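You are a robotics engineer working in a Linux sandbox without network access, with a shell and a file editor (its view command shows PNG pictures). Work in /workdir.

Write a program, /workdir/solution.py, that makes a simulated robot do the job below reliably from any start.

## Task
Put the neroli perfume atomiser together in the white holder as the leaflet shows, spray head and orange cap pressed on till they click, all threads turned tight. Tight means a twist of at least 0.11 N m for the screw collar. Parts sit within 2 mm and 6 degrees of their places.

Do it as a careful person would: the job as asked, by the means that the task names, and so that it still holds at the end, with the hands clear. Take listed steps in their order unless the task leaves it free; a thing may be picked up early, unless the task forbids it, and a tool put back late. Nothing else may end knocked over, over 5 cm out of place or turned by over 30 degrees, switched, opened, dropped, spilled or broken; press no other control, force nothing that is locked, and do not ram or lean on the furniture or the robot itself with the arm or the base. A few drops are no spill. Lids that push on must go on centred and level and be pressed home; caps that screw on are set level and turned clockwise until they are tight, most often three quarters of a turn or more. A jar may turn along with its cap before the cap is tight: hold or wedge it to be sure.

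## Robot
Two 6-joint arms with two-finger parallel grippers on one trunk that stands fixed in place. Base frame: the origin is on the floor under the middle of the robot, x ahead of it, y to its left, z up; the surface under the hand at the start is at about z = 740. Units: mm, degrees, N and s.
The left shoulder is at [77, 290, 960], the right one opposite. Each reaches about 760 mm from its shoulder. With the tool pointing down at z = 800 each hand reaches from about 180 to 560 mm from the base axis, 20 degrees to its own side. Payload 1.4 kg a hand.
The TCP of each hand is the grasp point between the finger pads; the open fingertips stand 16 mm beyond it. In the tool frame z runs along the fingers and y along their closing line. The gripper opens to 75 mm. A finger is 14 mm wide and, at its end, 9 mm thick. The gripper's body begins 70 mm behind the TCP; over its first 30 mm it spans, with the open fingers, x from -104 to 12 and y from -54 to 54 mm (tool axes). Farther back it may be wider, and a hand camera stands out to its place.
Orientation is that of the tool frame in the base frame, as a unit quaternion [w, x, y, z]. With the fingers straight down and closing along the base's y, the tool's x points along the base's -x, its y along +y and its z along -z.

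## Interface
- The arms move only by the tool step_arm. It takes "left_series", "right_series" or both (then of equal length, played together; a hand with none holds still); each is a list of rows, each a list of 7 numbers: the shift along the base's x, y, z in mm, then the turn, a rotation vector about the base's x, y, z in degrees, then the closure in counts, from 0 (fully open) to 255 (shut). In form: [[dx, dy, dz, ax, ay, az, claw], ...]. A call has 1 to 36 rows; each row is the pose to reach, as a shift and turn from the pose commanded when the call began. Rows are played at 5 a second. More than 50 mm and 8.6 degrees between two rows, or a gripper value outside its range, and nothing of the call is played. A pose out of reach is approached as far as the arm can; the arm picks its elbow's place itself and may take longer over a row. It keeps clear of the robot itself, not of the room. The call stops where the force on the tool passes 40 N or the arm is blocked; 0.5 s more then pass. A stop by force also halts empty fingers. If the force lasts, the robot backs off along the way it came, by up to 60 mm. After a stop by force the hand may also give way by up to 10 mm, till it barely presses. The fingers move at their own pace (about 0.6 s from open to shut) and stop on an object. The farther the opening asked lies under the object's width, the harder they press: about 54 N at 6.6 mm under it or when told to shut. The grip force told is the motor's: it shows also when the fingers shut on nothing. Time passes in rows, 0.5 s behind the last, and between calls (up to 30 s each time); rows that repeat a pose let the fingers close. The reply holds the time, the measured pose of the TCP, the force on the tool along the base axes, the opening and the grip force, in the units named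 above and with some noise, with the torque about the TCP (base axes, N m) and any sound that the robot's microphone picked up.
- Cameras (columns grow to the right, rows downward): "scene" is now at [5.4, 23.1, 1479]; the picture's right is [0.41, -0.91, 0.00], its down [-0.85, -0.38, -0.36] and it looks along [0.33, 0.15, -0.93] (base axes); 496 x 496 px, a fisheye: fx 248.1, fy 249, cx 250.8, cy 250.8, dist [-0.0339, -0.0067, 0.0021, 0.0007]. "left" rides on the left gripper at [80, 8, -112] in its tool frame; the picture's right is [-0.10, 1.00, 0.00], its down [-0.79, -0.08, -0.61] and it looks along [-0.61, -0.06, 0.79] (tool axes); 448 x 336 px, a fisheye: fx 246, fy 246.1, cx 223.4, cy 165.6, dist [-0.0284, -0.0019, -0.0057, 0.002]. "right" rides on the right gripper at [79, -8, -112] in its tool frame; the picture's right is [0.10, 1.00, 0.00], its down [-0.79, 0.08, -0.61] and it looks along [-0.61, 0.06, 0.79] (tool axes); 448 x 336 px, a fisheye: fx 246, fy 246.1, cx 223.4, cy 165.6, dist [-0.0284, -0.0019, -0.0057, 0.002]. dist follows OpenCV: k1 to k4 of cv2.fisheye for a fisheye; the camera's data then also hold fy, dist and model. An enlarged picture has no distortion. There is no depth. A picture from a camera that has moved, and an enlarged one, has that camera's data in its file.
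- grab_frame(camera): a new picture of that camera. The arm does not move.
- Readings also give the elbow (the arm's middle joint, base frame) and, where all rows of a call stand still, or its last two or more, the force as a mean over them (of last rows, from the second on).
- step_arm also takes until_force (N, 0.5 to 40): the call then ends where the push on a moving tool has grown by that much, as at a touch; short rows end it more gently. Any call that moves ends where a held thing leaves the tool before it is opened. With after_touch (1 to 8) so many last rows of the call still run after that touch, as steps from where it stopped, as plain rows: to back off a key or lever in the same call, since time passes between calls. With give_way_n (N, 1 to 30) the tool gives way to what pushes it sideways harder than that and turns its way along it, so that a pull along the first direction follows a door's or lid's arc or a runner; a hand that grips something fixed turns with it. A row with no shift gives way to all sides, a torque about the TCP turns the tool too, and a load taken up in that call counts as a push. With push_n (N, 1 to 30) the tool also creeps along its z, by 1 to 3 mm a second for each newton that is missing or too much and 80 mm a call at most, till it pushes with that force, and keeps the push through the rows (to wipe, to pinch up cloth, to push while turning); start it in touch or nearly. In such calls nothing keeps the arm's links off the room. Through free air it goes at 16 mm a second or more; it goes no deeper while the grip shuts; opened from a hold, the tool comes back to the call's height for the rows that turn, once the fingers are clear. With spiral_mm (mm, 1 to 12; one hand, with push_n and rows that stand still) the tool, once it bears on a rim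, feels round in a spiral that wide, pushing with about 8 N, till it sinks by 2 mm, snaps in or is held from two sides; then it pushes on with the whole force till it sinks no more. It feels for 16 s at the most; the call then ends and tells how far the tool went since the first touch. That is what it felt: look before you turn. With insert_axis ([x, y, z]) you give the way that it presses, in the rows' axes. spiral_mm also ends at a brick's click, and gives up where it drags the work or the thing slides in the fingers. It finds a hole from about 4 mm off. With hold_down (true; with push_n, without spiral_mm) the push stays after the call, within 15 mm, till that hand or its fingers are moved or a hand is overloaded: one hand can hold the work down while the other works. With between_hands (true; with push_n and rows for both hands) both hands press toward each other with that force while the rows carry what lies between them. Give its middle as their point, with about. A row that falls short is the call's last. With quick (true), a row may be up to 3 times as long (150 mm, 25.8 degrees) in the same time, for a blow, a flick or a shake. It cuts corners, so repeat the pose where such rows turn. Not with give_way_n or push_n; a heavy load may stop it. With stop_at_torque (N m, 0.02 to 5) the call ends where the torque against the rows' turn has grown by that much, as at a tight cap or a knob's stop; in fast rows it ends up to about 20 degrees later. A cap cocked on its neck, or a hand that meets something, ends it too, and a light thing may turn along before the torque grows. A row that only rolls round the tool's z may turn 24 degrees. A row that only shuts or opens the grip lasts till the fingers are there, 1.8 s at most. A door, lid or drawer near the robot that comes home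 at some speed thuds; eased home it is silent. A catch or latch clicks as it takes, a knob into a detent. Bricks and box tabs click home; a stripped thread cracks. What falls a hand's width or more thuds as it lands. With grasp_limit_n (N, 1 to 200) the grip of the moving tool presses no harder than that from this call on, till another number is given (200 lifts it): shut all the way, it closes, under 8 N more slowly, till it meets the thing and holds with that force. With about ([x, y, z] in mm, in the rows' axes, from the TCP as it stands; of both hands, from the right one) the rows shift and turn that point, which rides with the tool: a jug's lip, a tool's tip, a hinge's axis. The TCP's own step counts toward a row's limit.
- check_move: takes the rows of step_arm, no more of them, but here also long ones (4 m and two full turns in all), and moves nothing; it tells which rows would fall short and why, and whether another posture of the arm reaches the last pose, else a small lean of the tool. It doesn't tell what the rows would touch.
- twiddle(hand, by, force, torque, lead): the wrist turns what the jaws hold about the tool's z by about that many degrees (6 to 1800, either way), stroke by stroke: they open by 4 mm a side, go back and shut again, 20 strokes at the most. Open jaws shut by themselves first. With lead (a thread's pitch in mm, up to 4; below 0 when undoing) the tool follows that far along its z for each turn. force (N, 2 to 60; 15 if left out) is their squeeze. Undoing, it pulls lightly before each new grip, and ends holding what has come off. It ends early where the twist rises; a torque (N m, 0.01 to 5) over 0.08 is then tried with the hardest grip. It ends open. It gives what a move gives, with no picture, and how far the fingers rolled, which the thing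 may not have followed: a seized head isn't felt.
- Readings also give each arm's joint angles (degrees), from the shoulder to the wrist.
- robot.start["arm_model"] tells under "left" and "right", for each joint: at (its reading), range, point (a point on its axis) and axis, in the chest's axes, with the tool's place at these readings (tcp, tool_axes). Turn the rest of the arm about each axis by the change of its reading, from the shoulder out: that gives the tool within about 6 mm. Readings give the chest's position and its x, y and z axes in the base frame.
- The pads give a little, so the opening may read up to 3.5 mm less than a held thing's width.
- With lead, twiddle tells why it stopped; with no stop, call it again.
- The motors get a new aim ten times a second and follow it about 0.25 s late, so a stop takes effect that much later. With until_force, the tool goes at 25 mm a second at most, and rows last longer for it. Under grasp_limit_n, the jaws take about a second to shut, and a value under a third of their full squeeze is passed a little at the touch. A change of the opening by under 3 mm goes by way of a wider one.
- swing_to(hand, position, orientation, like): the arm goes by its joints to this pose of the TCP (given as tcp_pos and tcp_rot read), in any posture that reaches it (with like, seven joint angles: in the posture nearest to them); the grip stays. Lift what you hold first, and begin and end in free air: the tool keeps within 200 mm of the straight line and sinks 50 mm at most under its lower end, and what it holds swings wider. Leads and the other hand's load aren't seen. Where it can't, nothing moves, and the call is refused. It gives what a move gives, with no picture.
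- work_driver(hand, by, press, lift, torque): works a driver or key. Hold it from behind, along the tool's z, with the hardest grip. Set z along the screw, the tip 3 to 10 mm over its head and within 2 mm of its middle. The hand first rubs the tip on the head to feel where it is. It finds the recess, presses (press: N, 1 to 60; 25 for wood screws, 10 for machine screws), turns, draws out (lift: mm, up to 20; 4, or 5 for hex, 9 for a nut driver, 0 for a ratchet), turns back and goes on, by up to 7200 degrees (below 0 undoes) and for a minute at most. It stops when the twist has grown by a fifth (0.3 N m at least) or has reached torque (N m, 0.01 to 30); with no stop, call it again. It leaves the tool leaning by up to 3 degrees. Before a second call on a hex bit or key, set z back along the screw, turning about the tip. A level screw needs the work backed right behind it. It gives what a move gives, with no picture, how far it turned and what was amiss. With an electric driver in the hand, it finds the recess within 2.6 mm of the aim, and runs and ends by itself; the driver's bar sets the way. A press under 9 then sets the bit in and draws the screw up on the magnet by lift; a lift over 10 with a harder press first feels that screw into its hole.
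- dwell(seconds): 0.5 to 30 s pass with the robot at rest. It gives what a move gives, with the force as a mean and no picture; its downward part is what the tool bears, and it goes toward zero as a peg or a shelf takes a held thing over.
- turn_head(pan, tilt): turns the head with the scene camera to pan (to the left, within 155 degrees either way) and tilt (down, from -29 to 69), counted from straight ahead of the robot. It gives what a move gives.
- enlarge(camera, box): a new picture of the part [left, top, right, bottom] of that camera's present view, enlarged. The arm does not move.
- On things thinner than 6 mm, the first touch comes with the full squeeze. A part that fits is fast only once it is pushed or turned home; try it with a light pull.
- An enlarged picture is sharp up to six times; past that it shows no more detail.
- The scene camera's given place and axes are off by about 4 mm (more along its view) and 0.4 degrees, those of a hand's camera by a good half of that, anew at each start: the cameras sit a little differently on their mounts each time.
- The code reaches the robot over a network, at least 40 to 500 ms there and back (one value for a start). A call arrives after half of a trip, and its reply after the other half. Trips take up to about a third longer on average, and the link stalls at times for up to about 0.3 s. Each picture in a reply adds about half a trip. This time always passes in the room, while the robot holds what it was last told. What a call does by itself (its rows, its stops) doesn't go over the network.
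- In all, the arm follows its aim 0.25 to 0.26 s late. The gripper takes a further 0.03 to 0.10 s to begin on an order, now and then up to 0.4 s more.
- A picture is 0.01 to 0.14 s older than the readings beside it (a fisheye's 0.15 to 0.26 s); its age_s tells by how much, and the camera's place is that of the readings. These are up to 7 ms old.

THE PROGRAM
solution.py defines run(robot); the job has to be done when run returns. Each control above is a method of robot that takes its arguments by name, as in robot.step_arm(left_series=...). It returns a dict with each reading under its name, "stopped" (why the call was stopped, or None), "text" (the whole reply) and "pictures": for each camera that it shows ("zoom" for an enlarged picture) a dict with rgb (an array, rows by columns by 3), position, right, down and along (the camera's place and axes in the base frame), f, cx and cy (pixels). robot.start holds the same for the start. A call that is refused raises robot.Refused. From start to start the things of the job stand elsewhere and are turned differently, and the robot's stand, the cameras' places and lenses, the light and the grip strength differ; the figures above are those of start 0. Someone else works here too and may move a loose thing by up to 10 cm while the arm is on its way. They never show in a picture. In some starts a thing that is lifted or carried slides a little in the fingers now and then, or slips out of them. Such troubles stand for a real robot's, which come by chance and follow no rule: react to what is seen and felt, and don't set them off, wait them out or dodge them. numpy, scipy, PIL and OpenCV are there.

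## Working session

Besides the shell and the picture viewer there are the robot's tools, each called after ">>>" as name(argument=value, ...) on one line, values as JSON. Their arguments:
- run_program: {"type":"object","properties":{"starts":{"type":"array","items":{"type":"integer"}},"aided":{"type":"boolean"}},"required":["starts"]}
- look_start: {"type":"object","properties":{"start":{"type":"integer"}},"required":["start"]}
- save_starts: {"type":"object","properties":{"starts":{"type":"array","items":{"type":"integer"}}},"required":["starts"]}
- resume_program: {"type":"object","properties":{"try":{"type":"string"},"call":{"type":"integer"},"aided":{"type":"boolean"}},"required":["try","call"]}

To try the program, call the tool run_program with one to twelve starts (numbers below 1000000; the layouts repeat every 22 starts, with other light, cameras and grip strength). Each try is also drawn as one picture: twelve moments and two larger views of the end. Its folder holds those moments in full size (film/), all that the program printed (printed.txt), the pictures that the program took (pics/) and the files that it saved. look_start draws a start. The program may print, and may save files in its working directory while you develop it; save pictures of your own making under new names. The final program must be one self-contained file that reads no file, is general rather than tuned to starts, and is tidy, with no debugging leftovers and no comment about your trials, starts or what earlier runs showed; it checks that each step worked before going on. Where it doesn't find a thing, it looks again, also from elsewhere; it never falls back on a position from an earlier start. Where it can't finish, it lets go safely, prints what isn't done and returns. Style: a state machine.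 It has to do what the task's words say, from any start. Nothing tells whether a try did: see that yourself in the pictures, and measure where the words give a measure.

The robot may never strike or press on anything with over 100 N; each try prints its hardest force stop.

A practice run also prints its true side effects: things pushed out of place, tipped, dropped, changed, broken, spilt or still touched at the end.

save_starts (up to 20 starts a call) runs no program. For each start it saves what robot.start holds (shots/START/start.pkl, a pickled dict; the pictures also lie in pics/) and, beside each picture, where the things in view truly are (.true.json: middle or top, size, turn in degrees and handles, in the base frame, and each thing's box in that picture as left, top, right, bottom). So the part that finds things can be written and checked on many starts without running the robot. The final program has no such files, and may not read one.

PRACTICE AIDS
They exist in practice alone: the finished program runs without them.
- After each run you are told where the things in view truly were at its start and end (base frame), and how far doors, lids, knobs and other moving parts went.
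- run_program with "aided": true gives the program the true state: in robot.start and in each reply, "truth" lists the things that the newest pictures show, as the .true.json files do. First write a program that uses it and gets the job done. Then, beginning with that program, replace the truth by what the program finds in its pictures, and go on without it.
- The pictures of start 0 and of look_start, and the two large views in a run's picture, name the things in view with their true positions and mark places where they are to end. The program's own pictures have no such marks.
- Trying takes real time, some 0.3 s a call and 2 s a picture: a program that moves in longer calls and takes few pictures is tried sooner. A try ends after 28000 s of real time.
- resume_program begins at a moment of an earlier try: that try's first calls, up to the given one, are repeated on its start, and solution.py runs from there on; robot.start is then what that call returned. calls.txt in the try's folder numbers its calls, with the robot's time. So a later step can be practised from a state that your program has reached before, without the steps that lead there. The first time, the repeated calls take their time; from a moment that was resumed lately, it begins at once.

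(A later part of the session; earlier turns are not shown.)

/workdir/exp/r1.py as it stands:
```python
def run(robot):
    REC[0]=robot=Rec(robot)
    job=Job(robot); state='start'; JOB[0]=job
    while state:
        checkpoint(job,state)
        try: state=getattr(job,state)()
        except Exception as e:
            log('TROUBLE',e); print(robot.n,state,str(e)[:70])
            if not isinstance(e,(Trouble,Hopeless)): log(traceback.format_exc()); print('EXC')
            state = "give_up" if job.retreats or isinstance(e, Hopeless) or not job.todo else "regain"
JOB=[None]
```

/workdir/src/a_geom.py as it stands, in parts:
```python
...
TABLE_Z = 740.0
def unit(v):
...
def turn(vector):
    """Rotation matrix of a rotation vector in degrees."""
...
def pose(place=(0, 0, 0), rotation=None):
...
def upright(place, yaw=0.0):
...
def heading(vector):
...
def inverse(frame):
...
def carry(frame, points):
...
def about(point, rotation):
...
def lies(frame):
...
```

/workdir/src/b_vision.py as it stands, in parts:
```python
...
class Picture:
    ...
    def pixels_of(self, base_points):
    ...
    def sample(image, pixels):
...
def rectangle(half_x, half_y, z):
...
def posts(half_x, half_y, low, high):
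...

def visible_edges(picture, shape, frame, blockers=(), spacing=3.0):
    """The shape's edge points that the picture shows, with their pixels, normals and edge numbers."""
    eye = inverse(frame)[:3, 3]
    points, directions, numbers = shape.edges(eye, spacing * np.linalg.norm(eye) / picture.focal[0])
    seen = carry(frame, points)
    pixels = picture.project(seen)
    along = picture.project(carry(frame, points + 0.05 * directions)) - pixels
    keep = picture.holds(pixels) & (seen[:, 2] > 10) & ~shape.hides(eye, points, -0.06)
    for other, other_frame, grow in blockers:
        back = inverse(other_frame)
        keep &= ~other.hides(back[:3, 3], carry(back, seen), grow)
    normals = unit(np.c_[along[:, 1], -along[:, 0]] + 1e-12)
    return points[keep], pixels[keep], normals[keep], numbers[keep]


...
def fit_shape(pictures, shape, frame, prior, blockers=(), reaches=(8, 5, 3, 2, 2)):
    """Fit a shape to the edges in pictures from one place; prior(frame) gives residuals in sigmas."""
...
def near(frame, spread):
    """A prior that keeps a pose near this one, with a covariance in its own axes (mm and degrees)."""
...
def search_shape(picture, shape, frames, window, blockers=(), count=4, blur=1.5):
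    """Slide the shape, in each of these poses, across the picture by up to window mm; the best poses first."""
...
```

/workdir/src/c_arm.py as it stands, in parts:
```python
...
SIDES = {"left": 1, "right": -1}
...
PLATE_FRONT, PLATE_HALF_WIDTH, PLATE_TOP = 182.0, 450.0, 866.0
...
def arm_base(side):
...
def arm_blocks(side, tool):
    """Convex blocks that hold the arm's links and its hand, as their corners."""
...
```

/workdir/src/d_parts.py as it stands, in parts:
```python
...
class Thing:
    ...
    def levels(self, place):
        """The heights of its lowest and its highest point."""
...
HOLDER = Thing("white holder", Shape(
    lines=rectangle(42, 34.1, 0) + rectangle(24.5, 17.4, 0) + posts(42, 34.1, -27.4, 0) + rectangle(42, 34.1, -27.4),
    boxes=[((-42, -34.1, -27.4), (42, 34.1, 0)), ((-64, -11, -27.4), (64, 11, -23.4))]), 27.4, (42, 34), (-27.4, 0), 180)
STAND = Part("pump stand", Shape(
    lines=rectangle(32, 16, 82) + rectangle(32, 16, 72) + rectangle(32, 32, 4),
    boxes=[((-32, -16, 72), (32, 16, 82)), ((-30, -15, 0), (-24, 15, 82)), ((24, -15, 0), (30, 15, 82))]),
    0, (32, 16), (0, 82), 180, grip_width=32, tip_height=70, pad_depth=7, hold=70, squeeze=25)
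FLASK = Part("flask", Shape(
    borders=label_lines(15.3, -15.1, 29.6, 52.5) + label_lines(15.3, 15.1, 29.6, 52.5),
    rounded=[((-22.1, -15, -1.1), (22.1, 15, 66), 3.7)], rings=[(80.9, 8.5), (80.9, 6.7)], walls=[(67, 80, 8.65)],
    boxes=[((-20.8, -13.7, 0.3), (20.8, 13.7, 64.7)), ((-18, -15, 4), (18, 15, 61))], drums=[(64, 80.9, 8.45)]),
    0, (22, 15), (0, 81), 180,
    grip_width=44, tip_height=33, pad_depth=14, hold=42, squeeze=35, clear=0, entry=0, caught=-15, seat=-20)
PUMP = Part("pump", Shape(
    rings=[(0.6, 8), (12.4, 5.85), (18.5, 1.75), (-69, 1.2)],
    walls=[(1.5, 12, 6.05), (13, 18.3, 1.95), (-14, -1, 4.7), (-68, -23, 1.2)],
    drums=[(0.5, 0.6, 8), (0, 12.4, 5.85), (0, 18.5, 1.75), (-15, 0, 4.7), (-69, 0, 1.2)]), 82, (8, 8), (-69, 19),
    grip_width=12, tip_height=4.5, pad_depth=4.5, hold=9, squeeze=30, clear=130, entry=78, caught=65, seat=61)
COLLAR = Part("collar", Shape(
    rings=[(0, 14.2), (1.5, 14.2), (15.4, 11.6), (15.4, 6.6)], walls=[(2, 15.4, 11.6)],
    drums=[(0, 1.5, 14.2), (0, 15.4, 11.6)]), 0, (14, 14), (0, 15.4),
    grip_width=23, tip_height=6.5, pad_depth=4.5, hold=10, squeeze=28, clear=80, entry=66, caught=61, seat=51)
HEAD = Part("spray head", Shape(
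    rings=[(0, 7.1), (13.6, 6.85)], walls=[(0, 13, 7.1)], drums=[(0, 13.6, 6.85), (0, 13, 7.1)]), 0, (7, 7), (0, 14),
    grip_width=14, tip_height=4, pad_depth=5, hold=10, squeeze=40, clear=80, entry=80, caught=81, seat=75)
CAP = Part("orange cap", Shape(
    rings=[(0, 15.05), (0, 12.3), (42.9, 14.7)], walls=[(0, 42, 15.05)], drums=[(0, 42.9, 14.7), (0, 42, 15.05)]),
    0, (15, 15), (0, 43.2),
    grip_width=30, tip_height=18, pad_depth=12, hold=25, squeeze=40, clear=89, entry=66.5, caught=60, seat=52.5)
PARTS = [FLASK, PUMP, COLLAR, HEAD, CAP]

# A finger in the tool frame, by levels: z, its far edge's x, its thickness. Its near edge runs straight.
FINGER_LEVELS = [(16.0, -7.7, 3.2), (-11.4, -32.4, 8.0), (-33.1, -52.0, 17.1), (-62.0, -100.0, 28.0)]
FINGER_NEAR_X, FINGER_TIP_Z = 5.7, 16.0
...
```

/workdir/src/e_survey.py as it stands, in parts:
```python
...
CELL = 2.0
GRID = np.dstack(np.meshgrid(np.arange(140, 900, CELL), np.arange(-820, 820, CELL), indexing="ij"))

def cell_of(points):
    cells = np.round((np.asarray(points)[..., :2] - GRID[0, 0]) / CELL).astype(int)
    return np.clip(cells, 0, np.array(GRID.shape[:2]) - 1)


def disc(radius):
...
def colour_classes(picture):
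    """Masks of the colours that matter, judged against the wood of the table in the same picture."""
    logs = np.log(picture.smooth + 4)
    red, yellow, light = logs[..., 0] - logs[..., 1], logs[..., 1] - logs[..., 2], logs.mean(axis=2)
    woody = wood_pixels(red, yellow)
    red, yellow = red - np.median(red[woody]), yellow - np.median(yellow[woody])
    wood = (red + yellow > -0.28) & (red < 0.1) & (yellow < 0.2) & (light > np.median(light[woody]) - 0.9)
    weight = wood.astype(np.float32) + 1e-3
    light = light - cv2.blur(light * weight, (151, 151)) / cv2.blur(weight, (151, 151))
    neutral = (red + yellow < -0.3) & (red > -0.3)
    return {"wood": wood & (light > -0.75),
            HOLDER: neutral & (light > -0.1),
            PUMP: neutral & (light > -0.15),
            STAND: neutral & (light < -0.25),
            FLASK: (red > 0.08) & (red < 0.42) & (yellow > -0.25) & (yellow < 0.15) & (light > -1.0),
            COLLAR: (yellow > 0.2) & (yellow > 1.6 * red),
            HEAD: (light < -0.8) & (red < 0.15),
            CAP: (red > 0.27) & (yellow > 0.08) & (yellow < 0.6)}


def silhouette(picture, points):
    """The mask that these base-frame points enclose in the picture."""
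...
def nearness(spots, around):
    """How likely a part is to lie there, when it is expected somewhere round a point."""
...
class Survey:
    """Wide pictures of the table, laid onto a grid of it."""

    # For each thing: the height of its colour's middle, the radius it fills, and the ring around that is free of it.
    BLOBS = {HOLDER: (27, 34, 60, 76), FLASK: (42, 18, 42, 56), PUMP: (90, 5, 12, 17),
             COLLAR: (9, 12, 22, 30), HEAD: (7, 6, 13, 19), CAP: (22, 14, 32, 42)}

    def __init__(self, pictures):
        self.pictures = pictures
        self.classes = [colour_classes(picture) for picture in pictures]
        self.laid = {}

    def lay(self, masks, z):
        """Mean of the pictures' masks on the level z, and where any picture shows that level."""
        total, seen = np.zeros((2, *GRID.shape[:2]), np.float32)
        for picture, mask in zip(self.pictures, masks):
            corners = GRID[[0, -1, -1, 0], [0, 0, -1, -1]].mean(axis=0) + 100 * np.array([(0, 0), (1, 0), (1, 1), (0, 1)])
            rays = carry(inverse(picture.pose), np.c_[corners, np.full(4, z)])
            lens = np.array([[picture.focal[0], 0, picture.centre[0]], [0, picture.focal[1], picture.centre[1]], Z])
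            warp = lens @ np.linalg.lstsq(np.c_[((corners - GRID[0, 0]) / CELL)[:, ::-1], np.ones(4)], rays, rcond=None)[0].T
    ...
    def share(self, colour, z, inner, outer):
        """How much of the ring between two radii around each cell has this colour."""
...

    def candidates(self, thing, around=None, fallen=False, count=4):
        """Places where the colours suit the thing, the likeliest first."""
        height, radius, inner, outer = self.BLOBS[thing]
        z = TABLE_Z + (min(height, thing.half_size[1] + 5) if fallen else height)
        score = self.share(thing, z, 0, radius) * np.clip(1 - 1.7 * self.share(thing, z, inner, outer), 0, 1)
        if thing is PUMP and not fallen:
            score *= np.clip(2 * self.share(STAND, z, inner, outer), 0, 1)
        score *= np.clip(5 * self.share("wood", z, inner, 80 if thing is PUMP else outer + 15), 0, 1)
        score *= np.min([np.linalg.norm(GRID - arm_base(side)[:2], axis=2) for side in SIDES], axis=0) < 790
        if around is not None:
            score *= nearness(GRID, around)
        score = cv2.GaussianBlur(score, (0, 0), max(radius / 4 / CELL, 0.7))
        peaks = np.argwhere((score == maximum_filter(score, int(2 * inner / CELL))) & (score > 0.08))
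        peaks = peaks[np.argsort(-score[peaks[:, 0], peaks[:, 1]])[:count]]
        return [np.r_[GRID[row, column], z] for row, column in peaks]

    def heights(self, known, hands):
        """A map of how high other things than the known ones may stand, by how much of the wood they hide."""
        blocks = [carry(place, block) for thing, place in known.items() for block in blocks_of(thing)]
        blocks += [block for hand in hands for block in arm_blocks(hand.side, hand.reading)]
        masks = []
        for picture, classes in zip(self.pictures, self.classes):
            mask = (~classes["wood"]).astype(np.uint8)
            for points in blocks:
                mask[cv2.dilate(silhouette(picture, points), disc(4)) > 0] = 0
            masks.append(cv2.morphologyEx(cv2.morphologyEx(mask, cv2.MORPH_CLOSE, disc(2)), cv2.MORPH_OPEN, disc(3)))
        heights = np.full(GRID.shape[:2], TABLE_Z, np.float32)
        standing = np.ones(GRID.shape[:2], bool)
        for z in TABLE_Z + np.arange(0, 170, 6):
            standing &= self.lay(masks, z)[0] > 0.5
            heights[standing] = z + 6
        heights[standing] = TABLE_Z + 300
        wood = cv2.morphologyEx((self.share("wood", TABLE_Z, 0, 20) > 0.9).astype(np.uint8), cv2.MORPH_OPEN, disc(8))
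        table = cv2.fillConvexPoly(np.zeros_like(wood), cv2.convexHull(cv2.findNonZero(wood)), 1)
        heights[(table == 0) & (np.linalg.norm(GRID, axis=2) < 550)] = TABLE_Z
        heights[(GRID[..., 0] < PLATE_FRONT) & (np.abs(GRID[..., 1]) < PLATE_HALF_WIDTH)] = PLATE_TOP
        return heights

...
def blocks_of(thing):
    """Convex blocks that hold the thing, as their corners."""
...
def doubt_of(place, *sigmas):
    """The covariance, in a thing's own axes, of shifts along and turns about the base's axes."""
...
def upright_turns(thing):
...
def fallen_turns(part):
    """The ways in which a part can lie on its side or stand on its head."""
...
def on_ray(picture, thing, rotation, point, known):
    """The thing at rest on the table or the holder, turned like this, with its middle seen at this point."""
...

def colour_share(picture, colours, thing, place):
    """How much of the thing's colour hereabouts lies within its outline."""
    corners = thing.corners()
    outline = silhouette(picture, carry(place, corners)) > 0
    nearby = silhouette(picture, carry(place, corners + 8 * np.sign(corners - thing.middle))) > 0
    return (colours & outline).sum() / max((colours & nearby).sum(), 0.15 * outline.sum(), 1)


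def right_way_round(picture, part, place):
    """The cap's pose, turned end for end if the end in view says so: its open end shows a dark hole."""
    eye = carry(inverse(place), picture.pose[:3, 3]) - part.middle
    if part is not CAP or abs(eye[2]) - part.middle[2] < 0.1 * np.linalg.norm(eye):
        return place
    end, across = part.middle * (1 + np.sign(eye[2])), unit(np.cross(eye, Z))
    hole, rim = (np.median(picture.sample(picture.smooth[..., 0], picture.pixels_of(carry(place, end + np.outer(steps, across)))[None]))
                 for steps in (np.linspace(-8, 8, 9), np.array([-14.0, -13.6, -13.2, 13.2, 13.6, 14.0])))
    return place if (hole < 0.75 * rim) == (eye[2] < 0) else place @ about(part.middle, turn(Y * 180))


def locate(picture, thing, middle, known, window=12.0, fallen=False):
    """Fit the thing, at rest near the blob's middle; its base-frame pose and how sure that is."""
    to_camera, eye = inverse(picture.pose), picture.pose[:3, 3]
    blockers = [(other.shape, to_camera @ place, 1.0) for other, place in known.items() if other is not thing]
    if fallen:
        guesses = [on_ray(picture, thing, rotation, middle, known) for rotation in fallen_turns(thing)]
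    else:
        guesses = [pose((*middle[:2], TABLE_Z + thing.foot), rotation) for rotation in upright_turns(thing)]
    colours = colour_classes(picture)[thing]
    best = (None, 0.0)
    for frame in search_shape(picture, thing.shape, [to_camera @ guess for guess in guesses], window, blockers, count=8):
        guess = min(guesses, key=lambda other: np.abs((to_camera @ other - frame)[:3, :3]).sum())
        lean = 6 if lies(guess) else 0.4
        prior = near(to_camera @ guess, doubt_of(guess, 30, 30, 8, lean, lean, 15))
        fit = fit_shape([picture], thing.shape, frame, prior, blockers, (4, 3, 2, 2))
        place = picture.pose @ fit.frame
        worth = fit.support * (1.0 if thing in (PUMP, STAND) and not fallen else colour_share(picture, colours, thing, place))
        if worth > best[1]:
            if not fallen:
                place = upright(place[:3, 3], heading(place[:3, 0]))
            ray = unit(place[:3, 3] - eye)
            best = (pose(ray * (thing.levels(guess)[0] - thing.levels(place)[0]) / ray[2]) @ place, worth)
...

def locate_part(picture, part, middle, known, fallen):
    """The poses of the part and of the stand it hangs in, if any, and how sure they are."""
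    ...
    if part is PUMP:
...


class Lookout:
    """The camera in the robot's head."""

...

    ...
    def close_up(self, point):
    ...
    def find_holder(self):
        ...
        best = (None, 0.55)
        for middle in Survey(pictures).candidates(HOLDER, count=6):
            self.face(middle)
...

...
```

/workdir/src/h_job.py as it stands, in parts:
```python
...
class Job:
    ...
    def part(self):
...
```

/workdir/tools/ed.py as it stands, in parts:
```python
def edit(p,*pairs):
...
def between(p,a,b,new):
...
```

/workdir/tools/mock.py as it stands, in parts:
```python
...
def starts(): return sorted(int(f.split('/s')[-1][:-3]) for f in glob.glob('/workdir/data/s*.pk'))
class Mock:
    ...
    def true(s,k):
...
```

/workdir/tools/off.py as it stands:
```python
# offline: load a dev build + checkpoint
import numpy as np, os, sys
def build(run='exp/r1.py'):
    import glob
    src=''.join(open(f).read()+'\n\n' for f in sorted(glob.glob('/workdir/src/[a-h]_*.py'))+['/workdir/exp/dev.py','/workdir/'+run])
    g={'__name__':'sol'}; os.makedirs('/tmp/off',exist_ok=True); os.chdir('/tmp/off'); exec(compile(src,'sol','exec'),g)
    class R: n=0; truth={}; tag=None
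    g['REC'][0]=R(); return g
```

View /tmp/a.png

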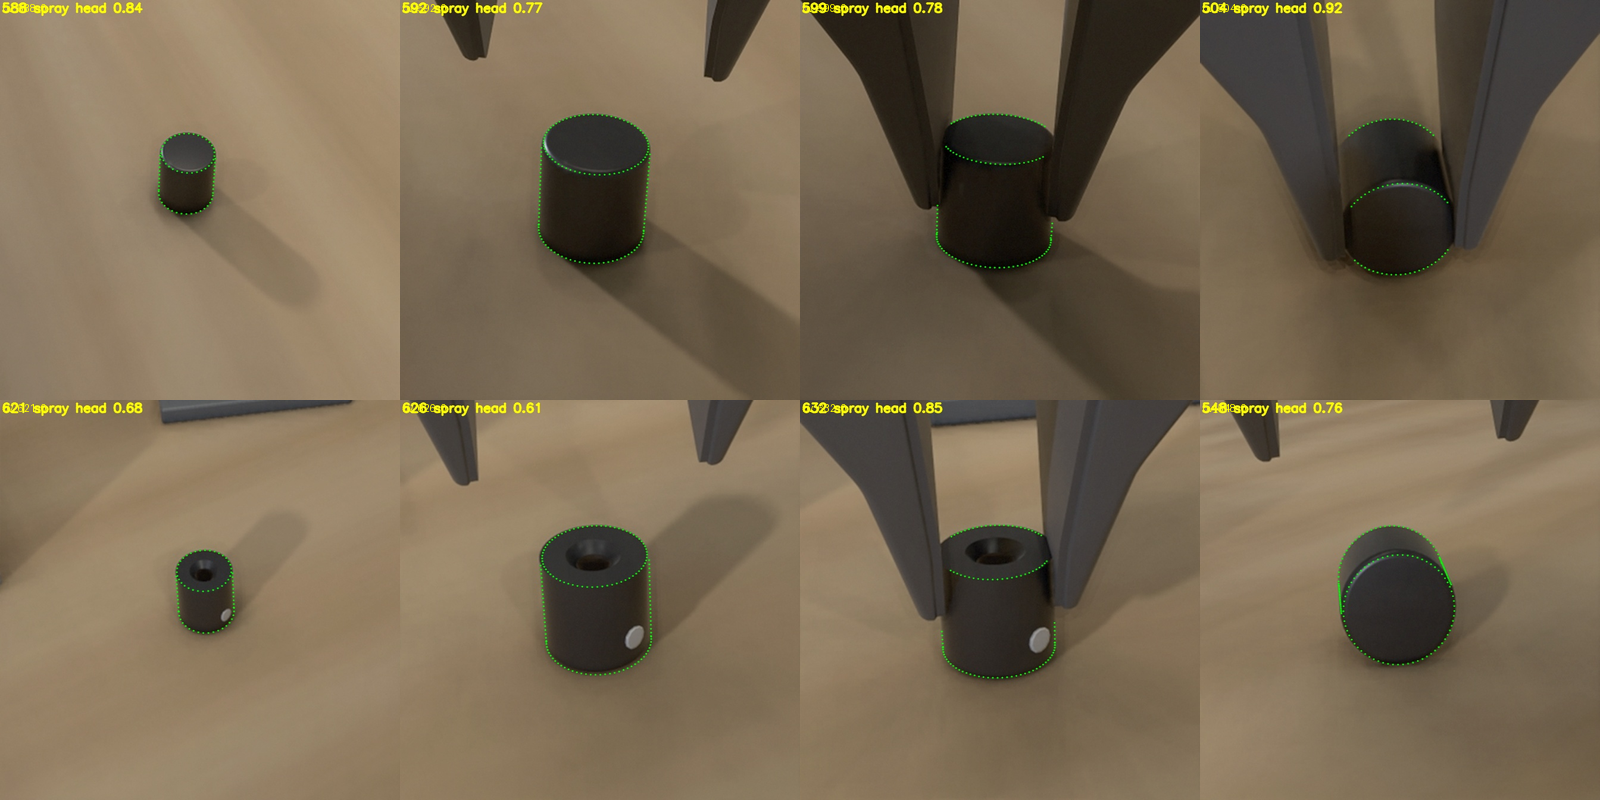

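```bash
cd /workdir; cat > /tmp/e.py <<'E'
from ed import *
p='src/e_survey.py'
edit(p,('''    weight = wood.astype(np.float32) + 1e-3
''','''    weight = (wood & (red < 0.07) & (light > np.median(light[woody]) - 0.45)).astype(np.float32) + 0.02 * woody + 1e-5
'''),('''            PUMP: neutral & (light > -0.15),
            STAND: neutral & (light < -0.25),
''','''            PUMP: neutral & (light > 0),
            STAND: neutral & (light < 0),
'''),('''    BLOBS = {HOLDER: (27, 34, 60, 76), FLASK: (42, 18, 42, 56), PUMP: (90, 5, 12, 17),
             COLLAR: (9, 12, 22, 30), HEAD: (7, 6, 13, 19), CAP: (22, 14, 32, 42)}

    def __init__(self, pictures):
        self.pictures = pictures
        self.classes = [colour_classes(picture) for picture in pictures]
        self.laid = {}
''','''    BLOBS = {HOLDER: (27, 34, 60, 76), STAND: (42, 30, 66, 80), FLASK: (42, 18, 42, 56), PUMP: (7, 6, 20, 28),
             COLLAR: (9, 12, 22, 30), HEAD: (7, 6, 13, 19), CAP: (22, 14, 32, 42)}

    def __init__(self, pictures, classes=None):
        self.pictures, self.laid = pictures, {}
        self.classes = classes or [colour_classes(picture) for picture in pictures]

    def without(self, known, hands):
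        """The survey with the known things and the arms taken for bare wood; what has a colour of its own stays on the holder."""
        blocks = [(thing, carry(place, block)) for thing, place in known.items() for block in blocks_of(thing)]
        blocks += [(hand, block) for hand in hands for block in arm_blocks(hand.side, hand.reading)]
        classes = [{colour: mask.copy() for colour, mask in masks.items()} for masks in self.classes]
        for (picture, masks), (owner, points) in itertools.product(zip(self.pictures, classes), blocks):
            covered = cv2.dilate(silhouette(picture, points), disc(4)) > 0
            for colour in ("wood", PUMP, STAND) if owner is HOLDER else masks:
                masks[colour][covered] = colour == "wood"
        return Survey(self.pictures, classes)
'''))
between(p,'    def candidates(','        heights = np.full','''    def candidates(self, thing, around=None, fallen=False, before=None, count=5):
        """Places where the colours suit the thing, the likeliest first, each with a weight.

        The weight is low far from the point that the thing is expected round, and where an earlier survey had that colour.
        """
        height, radius, inner, outer = self.BLOBS[thing]
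        z = TABLE_Z + (min(height, thing.half_size[1] + 5) if fallen else height)
        weight = np.min([np.linalg.norm(GRID - arm_base(side)[:2], axis=2) for side in SIDES], axis=0) < 790
        weight = weight * (1.0 if around is None else nearness(GRID, around))
        weight[UNDER_PLATE] = 0
        if before is not None:
            weight *= 1 - 0.6 * np.clip(4 * before.share(thing, z, 0, radius + 6), 0, 1)
        score = self.share(thing, z, 0, radius) * np.clip(1 - 1.7 * self.share(thing, z, inner, outer), 0, 1)
        score *= np.clip(5 * self.share("wood", z, inner, outer + 15), 0, 1) * weight
        score = cv2.GaussianBlur(score, (0, 0), max(radius / 4 / CELL, 0.7))
        peaks = np.argwhere((score == maximum_filter(score, int(2 * inner / CELL))) & (score > 0.05))
        peaks = peaks[np.argsort(-score[peaks[:, 0], peaks[:, 1]])[:count]]
        return [(np.r_[GRID[row, column], z], weight[row, column]) for row, column in peaks]

    def heights(self):
        """A map of how high things may stand, by how much of the wood they hide."""
        masks = [cv2.morphologyEx((~classes["wood"]).astype(np.uint8), cv2.MORPH_CLOSE, disc(2)) for classes in self.classes]
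        masks = [cv2.morphologyEx(mask, cv2.MORPH_OPEN, disc(3)) for mask in masks]
''')
edit(p,('''        heights[(GRID[..., 0] < PLATE_FRONT) & (np.abs(GRID[..., 1]) < PLATE_HALF_WIDTH)] = PLATE_TOP
''','''        heights[UNDER_PLATE] = PLATE_TOP
'''),('''

def cell_of''','''UNDER_PLATE = (GRID[..., 0] < PLATE_FRONT) & (np.abs(GRID[..., 1]) < PLATE_HALF_WIDTH)


def cell_of'''),('for middle in Survey(pictures).candidates(HOLDER, count=6):','for middle, _ in Survey(pictures).candidates(HOLDER, count=6):'))
between(p,'def colour_share(','class Lookout','''def colour_share(picture, colours, thing, place):
    """How well the thing's colour fills its outline and, unless that colour is common, keeps within it."""
    corners = thing.corners()
    if thing is PUMP:
        corners[:, 2] = np.maximum(corners[:, 2], 0)
    outline = silhouette(picture, carry(place, corners)) > 0
    if thing in (PUMP, STAND):
        return min(1.0, (colours & outline).sum() / max((0.25 if thing is PUMP else 0.65) * outline.sum(), 1))
    nearby = silhouette(picture, carry(place, corners + 8 * np.sign(corners - thing.middle))) > 0
    return (colours & outline).sum() / max((colours & nearby).sum(), 0.15 * outline.sum(), 1)


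def overlaps(thing, place, known):
    """Whether the thing, at this place, would stand within one of the known things."""
    foot = np.r_[carry(place, thing.middle)[:2], thing.levels(place)[0] + 5]
    return any((np.abs(carry(inverse(at), foot) - other.middle) < (*other.half_size, np.ptp(other.span) / 2)).all()
               for other, at in known.items() if other is not thing and {thing, other} != {PUMP, STAND})


def right_way_round(picture, part, place):
    """The pose of the cap or the head, turned end for end if the end in view says so: its open end shows a dark hole."""
    eye = carry(inverse(place), picture.pose[:3, 3]) - part.middle
    if part not in BORES or abs(eye[2]) - part.middle[2] < 0.1 * np.linalg.norm(eye):
        return place
    end, across = part.middle * (1 + np.sign(eye[2])), unit(np.cross(eye, Z))
    inside, around = BORES[part]
    hole, rim = (np.median(picture.sample(picture.smooth[..., 0], picture.pixels_of(carry(place, end + np.outer(steps, across)))[None]))
                 for steps in (np.linspace(-inside, inside, 9), np.add.outer((-around, around), (-0.4, 0, 0.4)).ravel()))
    return place if (hole < 0.75 * rim) == (eye[2] < 0) else place @ about(part.middle, turn(Y * 180))


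def locate(picture, thing, middle, known, window=12.0, fallen=False):
    """Fit the thing, at rest near the blob's middle; its base-frame pose and how sure that is."""
    to_camera, eye = inverse(picture.pose), picture.pose[:3, 3]
    blockers = [(other.shape, to_camera @ place, 1.0) for other, place in known.items() if other is not thing]
    if fallen:
        guesses = [on_ray(picture, thing, rotation, middle, known) for rotation in fallen_turns(thing)]
    else:
        guesses = [pose((*middle[:2], TABLE_Z + thing.foot), rotation) for rotation in upright_turns(thing)]
    colours = colour_classes(picture)[thing]
    best = (None, 0.0)
    for frame in search_shape(picture, thing.shape, [to_camera @ guess for guess in guesses], window, blockers, count=8):
        guess = min(guesses, key=lambda other: np.abs((to_camera @ other - frame)[:3, :3]).sum())
        lean = 6 if lies(guess) else 0.4
        prior = near(to_camera @ guess, doubt_of(guess, 30, 30, 8, lean, lean, 15))
        fit = fit_shape([picture], thing.shape, frame, prior, blockers, (4, 3, 2, 2))
        place = picture.pose @ fit.frame
        worth = fit.support * colour_share(picture, colours, thing, place)
        if not fallen:
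            place = upright(place[:3, 3], heading(place[:3, 0]))
        ray = unit(place[:3, 3] - eye)
        place = pose(ray * (thing.levels(guess)[0] - thing.levels(place)[0]) / ray[2]) @ place
        if worth > best[1] and not overlaps(thing, place, known):
            best = (place, worth)
    return best


def locate_part(picture, part, middle, known, fallen):
    """The pose of the part whose middle is seen near this point, and how sure that is. The pump can stand only in its stand."""
    if part is PUMP and STAND in known and np.linalg.norm(middle[:2] - known[STAND][:2, 3]) < 6:
        return locate(picture, PUMP, known[STAND][:3, 3], known, 2)
    window = {PUMP: 44, STAND: 25, FLASK: 22}.get(part, 12)
    options = [(None, 0.0)]
    if part is not PUMP:
        middle = carry(on_ray(picture, part, np.eye(3), middle, known), part.middle)
        options.append(locate(picture, part, middle, known, window))
    if fallen:
        options.append(locate(picture, part, middle, known, window, fallen=True))
    place, worth = max(options, key=lambda option: option[1])
    return right_way_round(picture, part, place) if fallen and worth else place, worth


''')
edit('src/d_parts.py',('''    lines=rectangle(32, 16, 82) + rectangle(32, 16, 72) + rectangle(32, 32, 4),
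    boxes=[((-32, -16, 72), (32, 16, 82)), ((-30, -15, 0), (-24, 15, 82)), ((24, -15, 0), (30, 15, 82))]),''',
'''    lines=rectangle(32, 16, 82) + rectangle(32, 16, 74) + rectangle(32, 32, 4) + rectangle(32, 32, 0)
    + posts(31, 16, 4, 74) + posts(26, 16, 4, 74),
    boxes=[((-32, -16, 74), (32, 16, 82)), ((-31, -16, 0), (-26, 16, 82)), ((26, -16, 0), (31, 16, 82)), ((-32, -32, 0), (32, 32, 4))]),'''),
('''PARTS = [FLASK, PUMP, COLLAR, HEAD, CAP]
''','''PARTS = [FLASK, PUMP, COLLAR, HEAD, CAP]
# For the parts whose ends look alike but for a hole: a radius within the hole, and one on the rim round it.
BORES = {HEAD: (2.0, 5.4), CAP: (8.0, 13.6)}
'''))
E
tools/py /tmp/e.py; cat tools/ed.py; cat > /tmp/t8.py <<'E'
import off,cv2,numpy as np; from mock import *
g=off.build(); ims=[]; S=g['STAND']
for n in starts():
    m=Mock(g,n); pl=m.true('STAND'); P=m.close_up(pl[:3,3]+(0,0,45)); place,w=g['locate_part'](P,S,pl[:3,3]+(0,0,41),{},False)
    im=cv2.resize(P.rgb[148:348,148:348].astype(np.uint8),(400,400),interpolation=cv2.INTER_CUBIC)
    for u,v in g['visible_edges'](P,S.shape,g['inverse'](P.pose)@place,spacing=3)[1]: cv2.circle(im,(int(((u-148+.5)*2-.5)*16),int(((v-148+.5)*2-.5)*16)),14,(0,255,0),-1,cv2.LINE_AA,4)
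    cv2.putText(im,f'{n} {w:.2f}',(3,16),0,.6,(255,255,0),2); ims.append(im)
cv2.imwrite('/tmp/a.png',np.vstack([np.hstack(ims[i:i+4]) for i in range(0,8,4)])[:,:,::-1])
E
tools/py /tmp/t8.py
```

```text
def edit(p,*pairs):
    p='/workdir/'+p; s=open(p).read()
    for a,b in pairs:
        assert s.count(a)==1,(p,s.count(a),a)
        s=s.replace(a,b)
    open(p,'w').write(s)
def between(p,a,b,new):
    p='/workdir/'+p; s=open(p).read(); assert s.count(a)==1,(p,s.count(a),a); i=s.index(a); j=s.index(b,i) if b else len(s); open(p,'w').write(s[:i]+new+s[j:])
```

View /tmp/a.png

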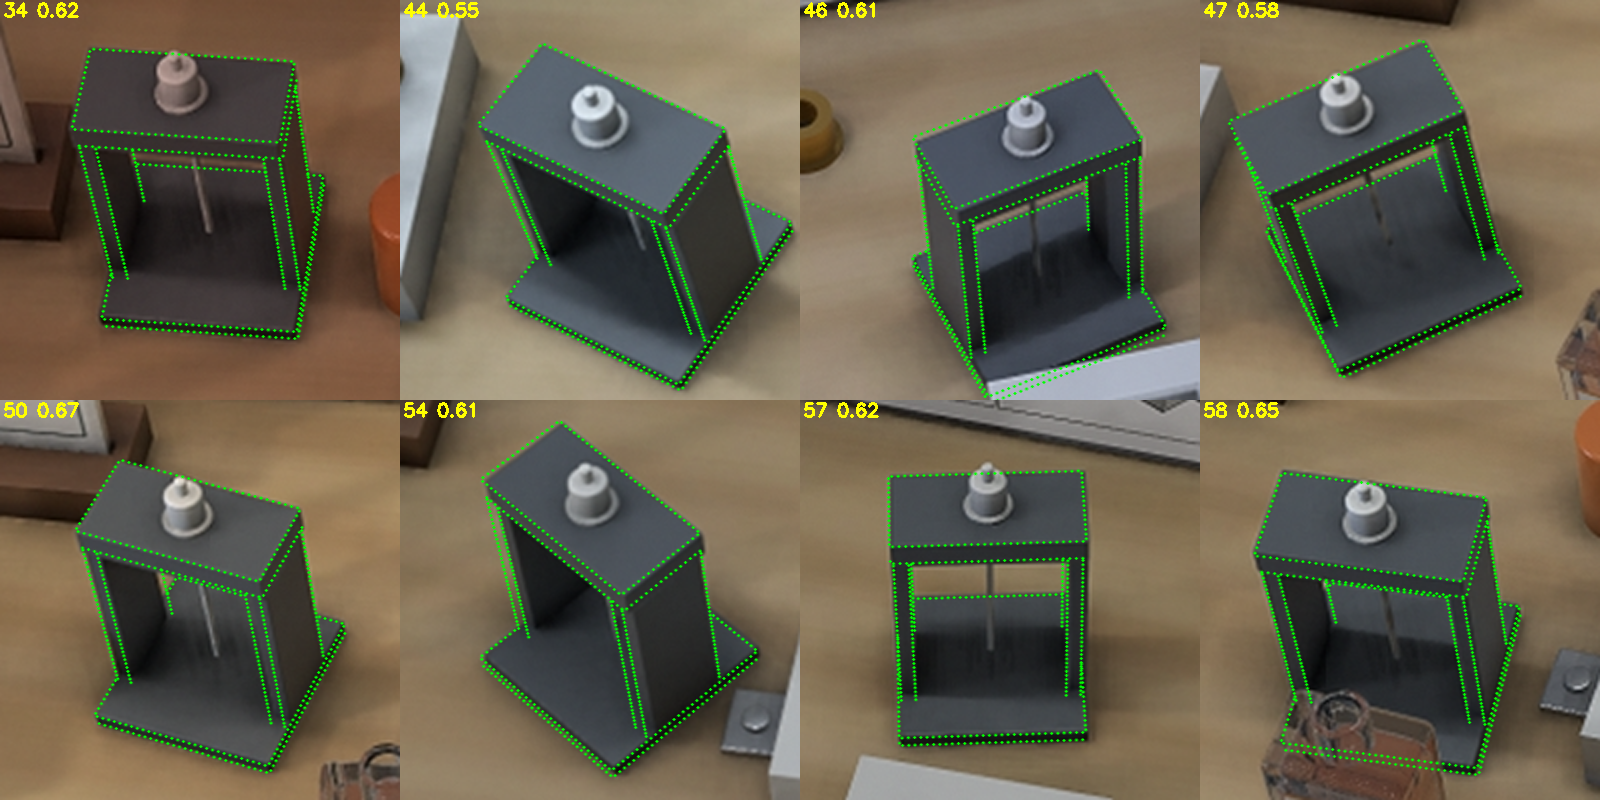

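```bash
cd /workdir; cat > /tmp/t9.py <<'E'
import off,cv2,numpy as np; from mock import *
g=off.build(); S=g['STAND']; R,PO,Sh=g['rectangle'],g['posts'],g['Shape']; D=[]
for n in starts():
    m=Mock(g,n); pl=m.true('STAND'); P=m.close_up(pl[:3,3]+(0,0,45)); place,w=g['locate_part'](P,S,pl[:3,3]+(0,0,41),{},False); D.append([P,g['inverse'](P.pose)@place])
def shape(p):
    tx,ty,tz,ox,ix,py,bx,by,bz=p
    return Sh(lines=R(tx,ty,82)+R(tx,ty,tz)+R(bx,by,bz)+R(bx,by,0)+PO(ox,py,bz,tz)+PO(ix,py,bz,tz),boxes=[((-tx,-ty,tz),(tx,ty,82)),((-ox,-py,0),(-ix,py,82)),((ix,-py,0),(ox,py,82)),((-bx,-by,0),(bx,by,bz))])
def score(p):
    s=shape(p); return np.mean([g['fit_shape']([P],s,f,g['near'](f,g['variances'](30,30,8,.4,.4,15)),(),(3,2)).support for P,f in D])
p=np.array([32,16,74,31,26,16,32,32,4.]); b=score(p); print(b)
for step in(1,1,.5,.5,.25):
    for i in range(9):
        for d in(-step,step):
            q=p.copy(); q[i]+=d; s=score(q)
            if s>b: p,b=q,s; break
    print(p.tolist(),round(b,3))
E
time tools/py /tmp/t9.py
```

```text
0.6205822924772898
[32.0, 16.0, 73.0, 32.0, 26.0, 15.0, 32.0, 32.0, 5.0] 0.77
[32.0, 16.0, 73.0, 32.0, 26.0, 14.0, 32.0, 32.0, 5.0] 0.878
[32.0, 16.0, 72.5, 32.0, 26.5, 14.0, 32.0, 32.0, 5.5] 0.894
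[32.0, 16.0, 73.0, 32.0, 26.5, 14.0, 32.0, 32.0, 5.5] 0.895
[31.75, 16.25, 73.0, 32.0, 26.25, 14.0, 31.75, 32.0, 5.5] 0.914
real	0m22.541s
user	0m22.744s
sys	0m0.252s
```

```bash
cd /workdir && ls && wc -l src/*.py
```

```text
__pycache__
data
exp
pics
runs
shots
solution.py
src
start0
tools
  111 src/a_geom.py
  258 src/b_vision.py
   86 src/c_arm.py
  128 src/d_parts.py
  284 src/e_survey.py
  320 src/f_hand.py
  273 src/g_plan.py
  507 src/h_job.py
   10 src/i_run.py
 1977 total
```

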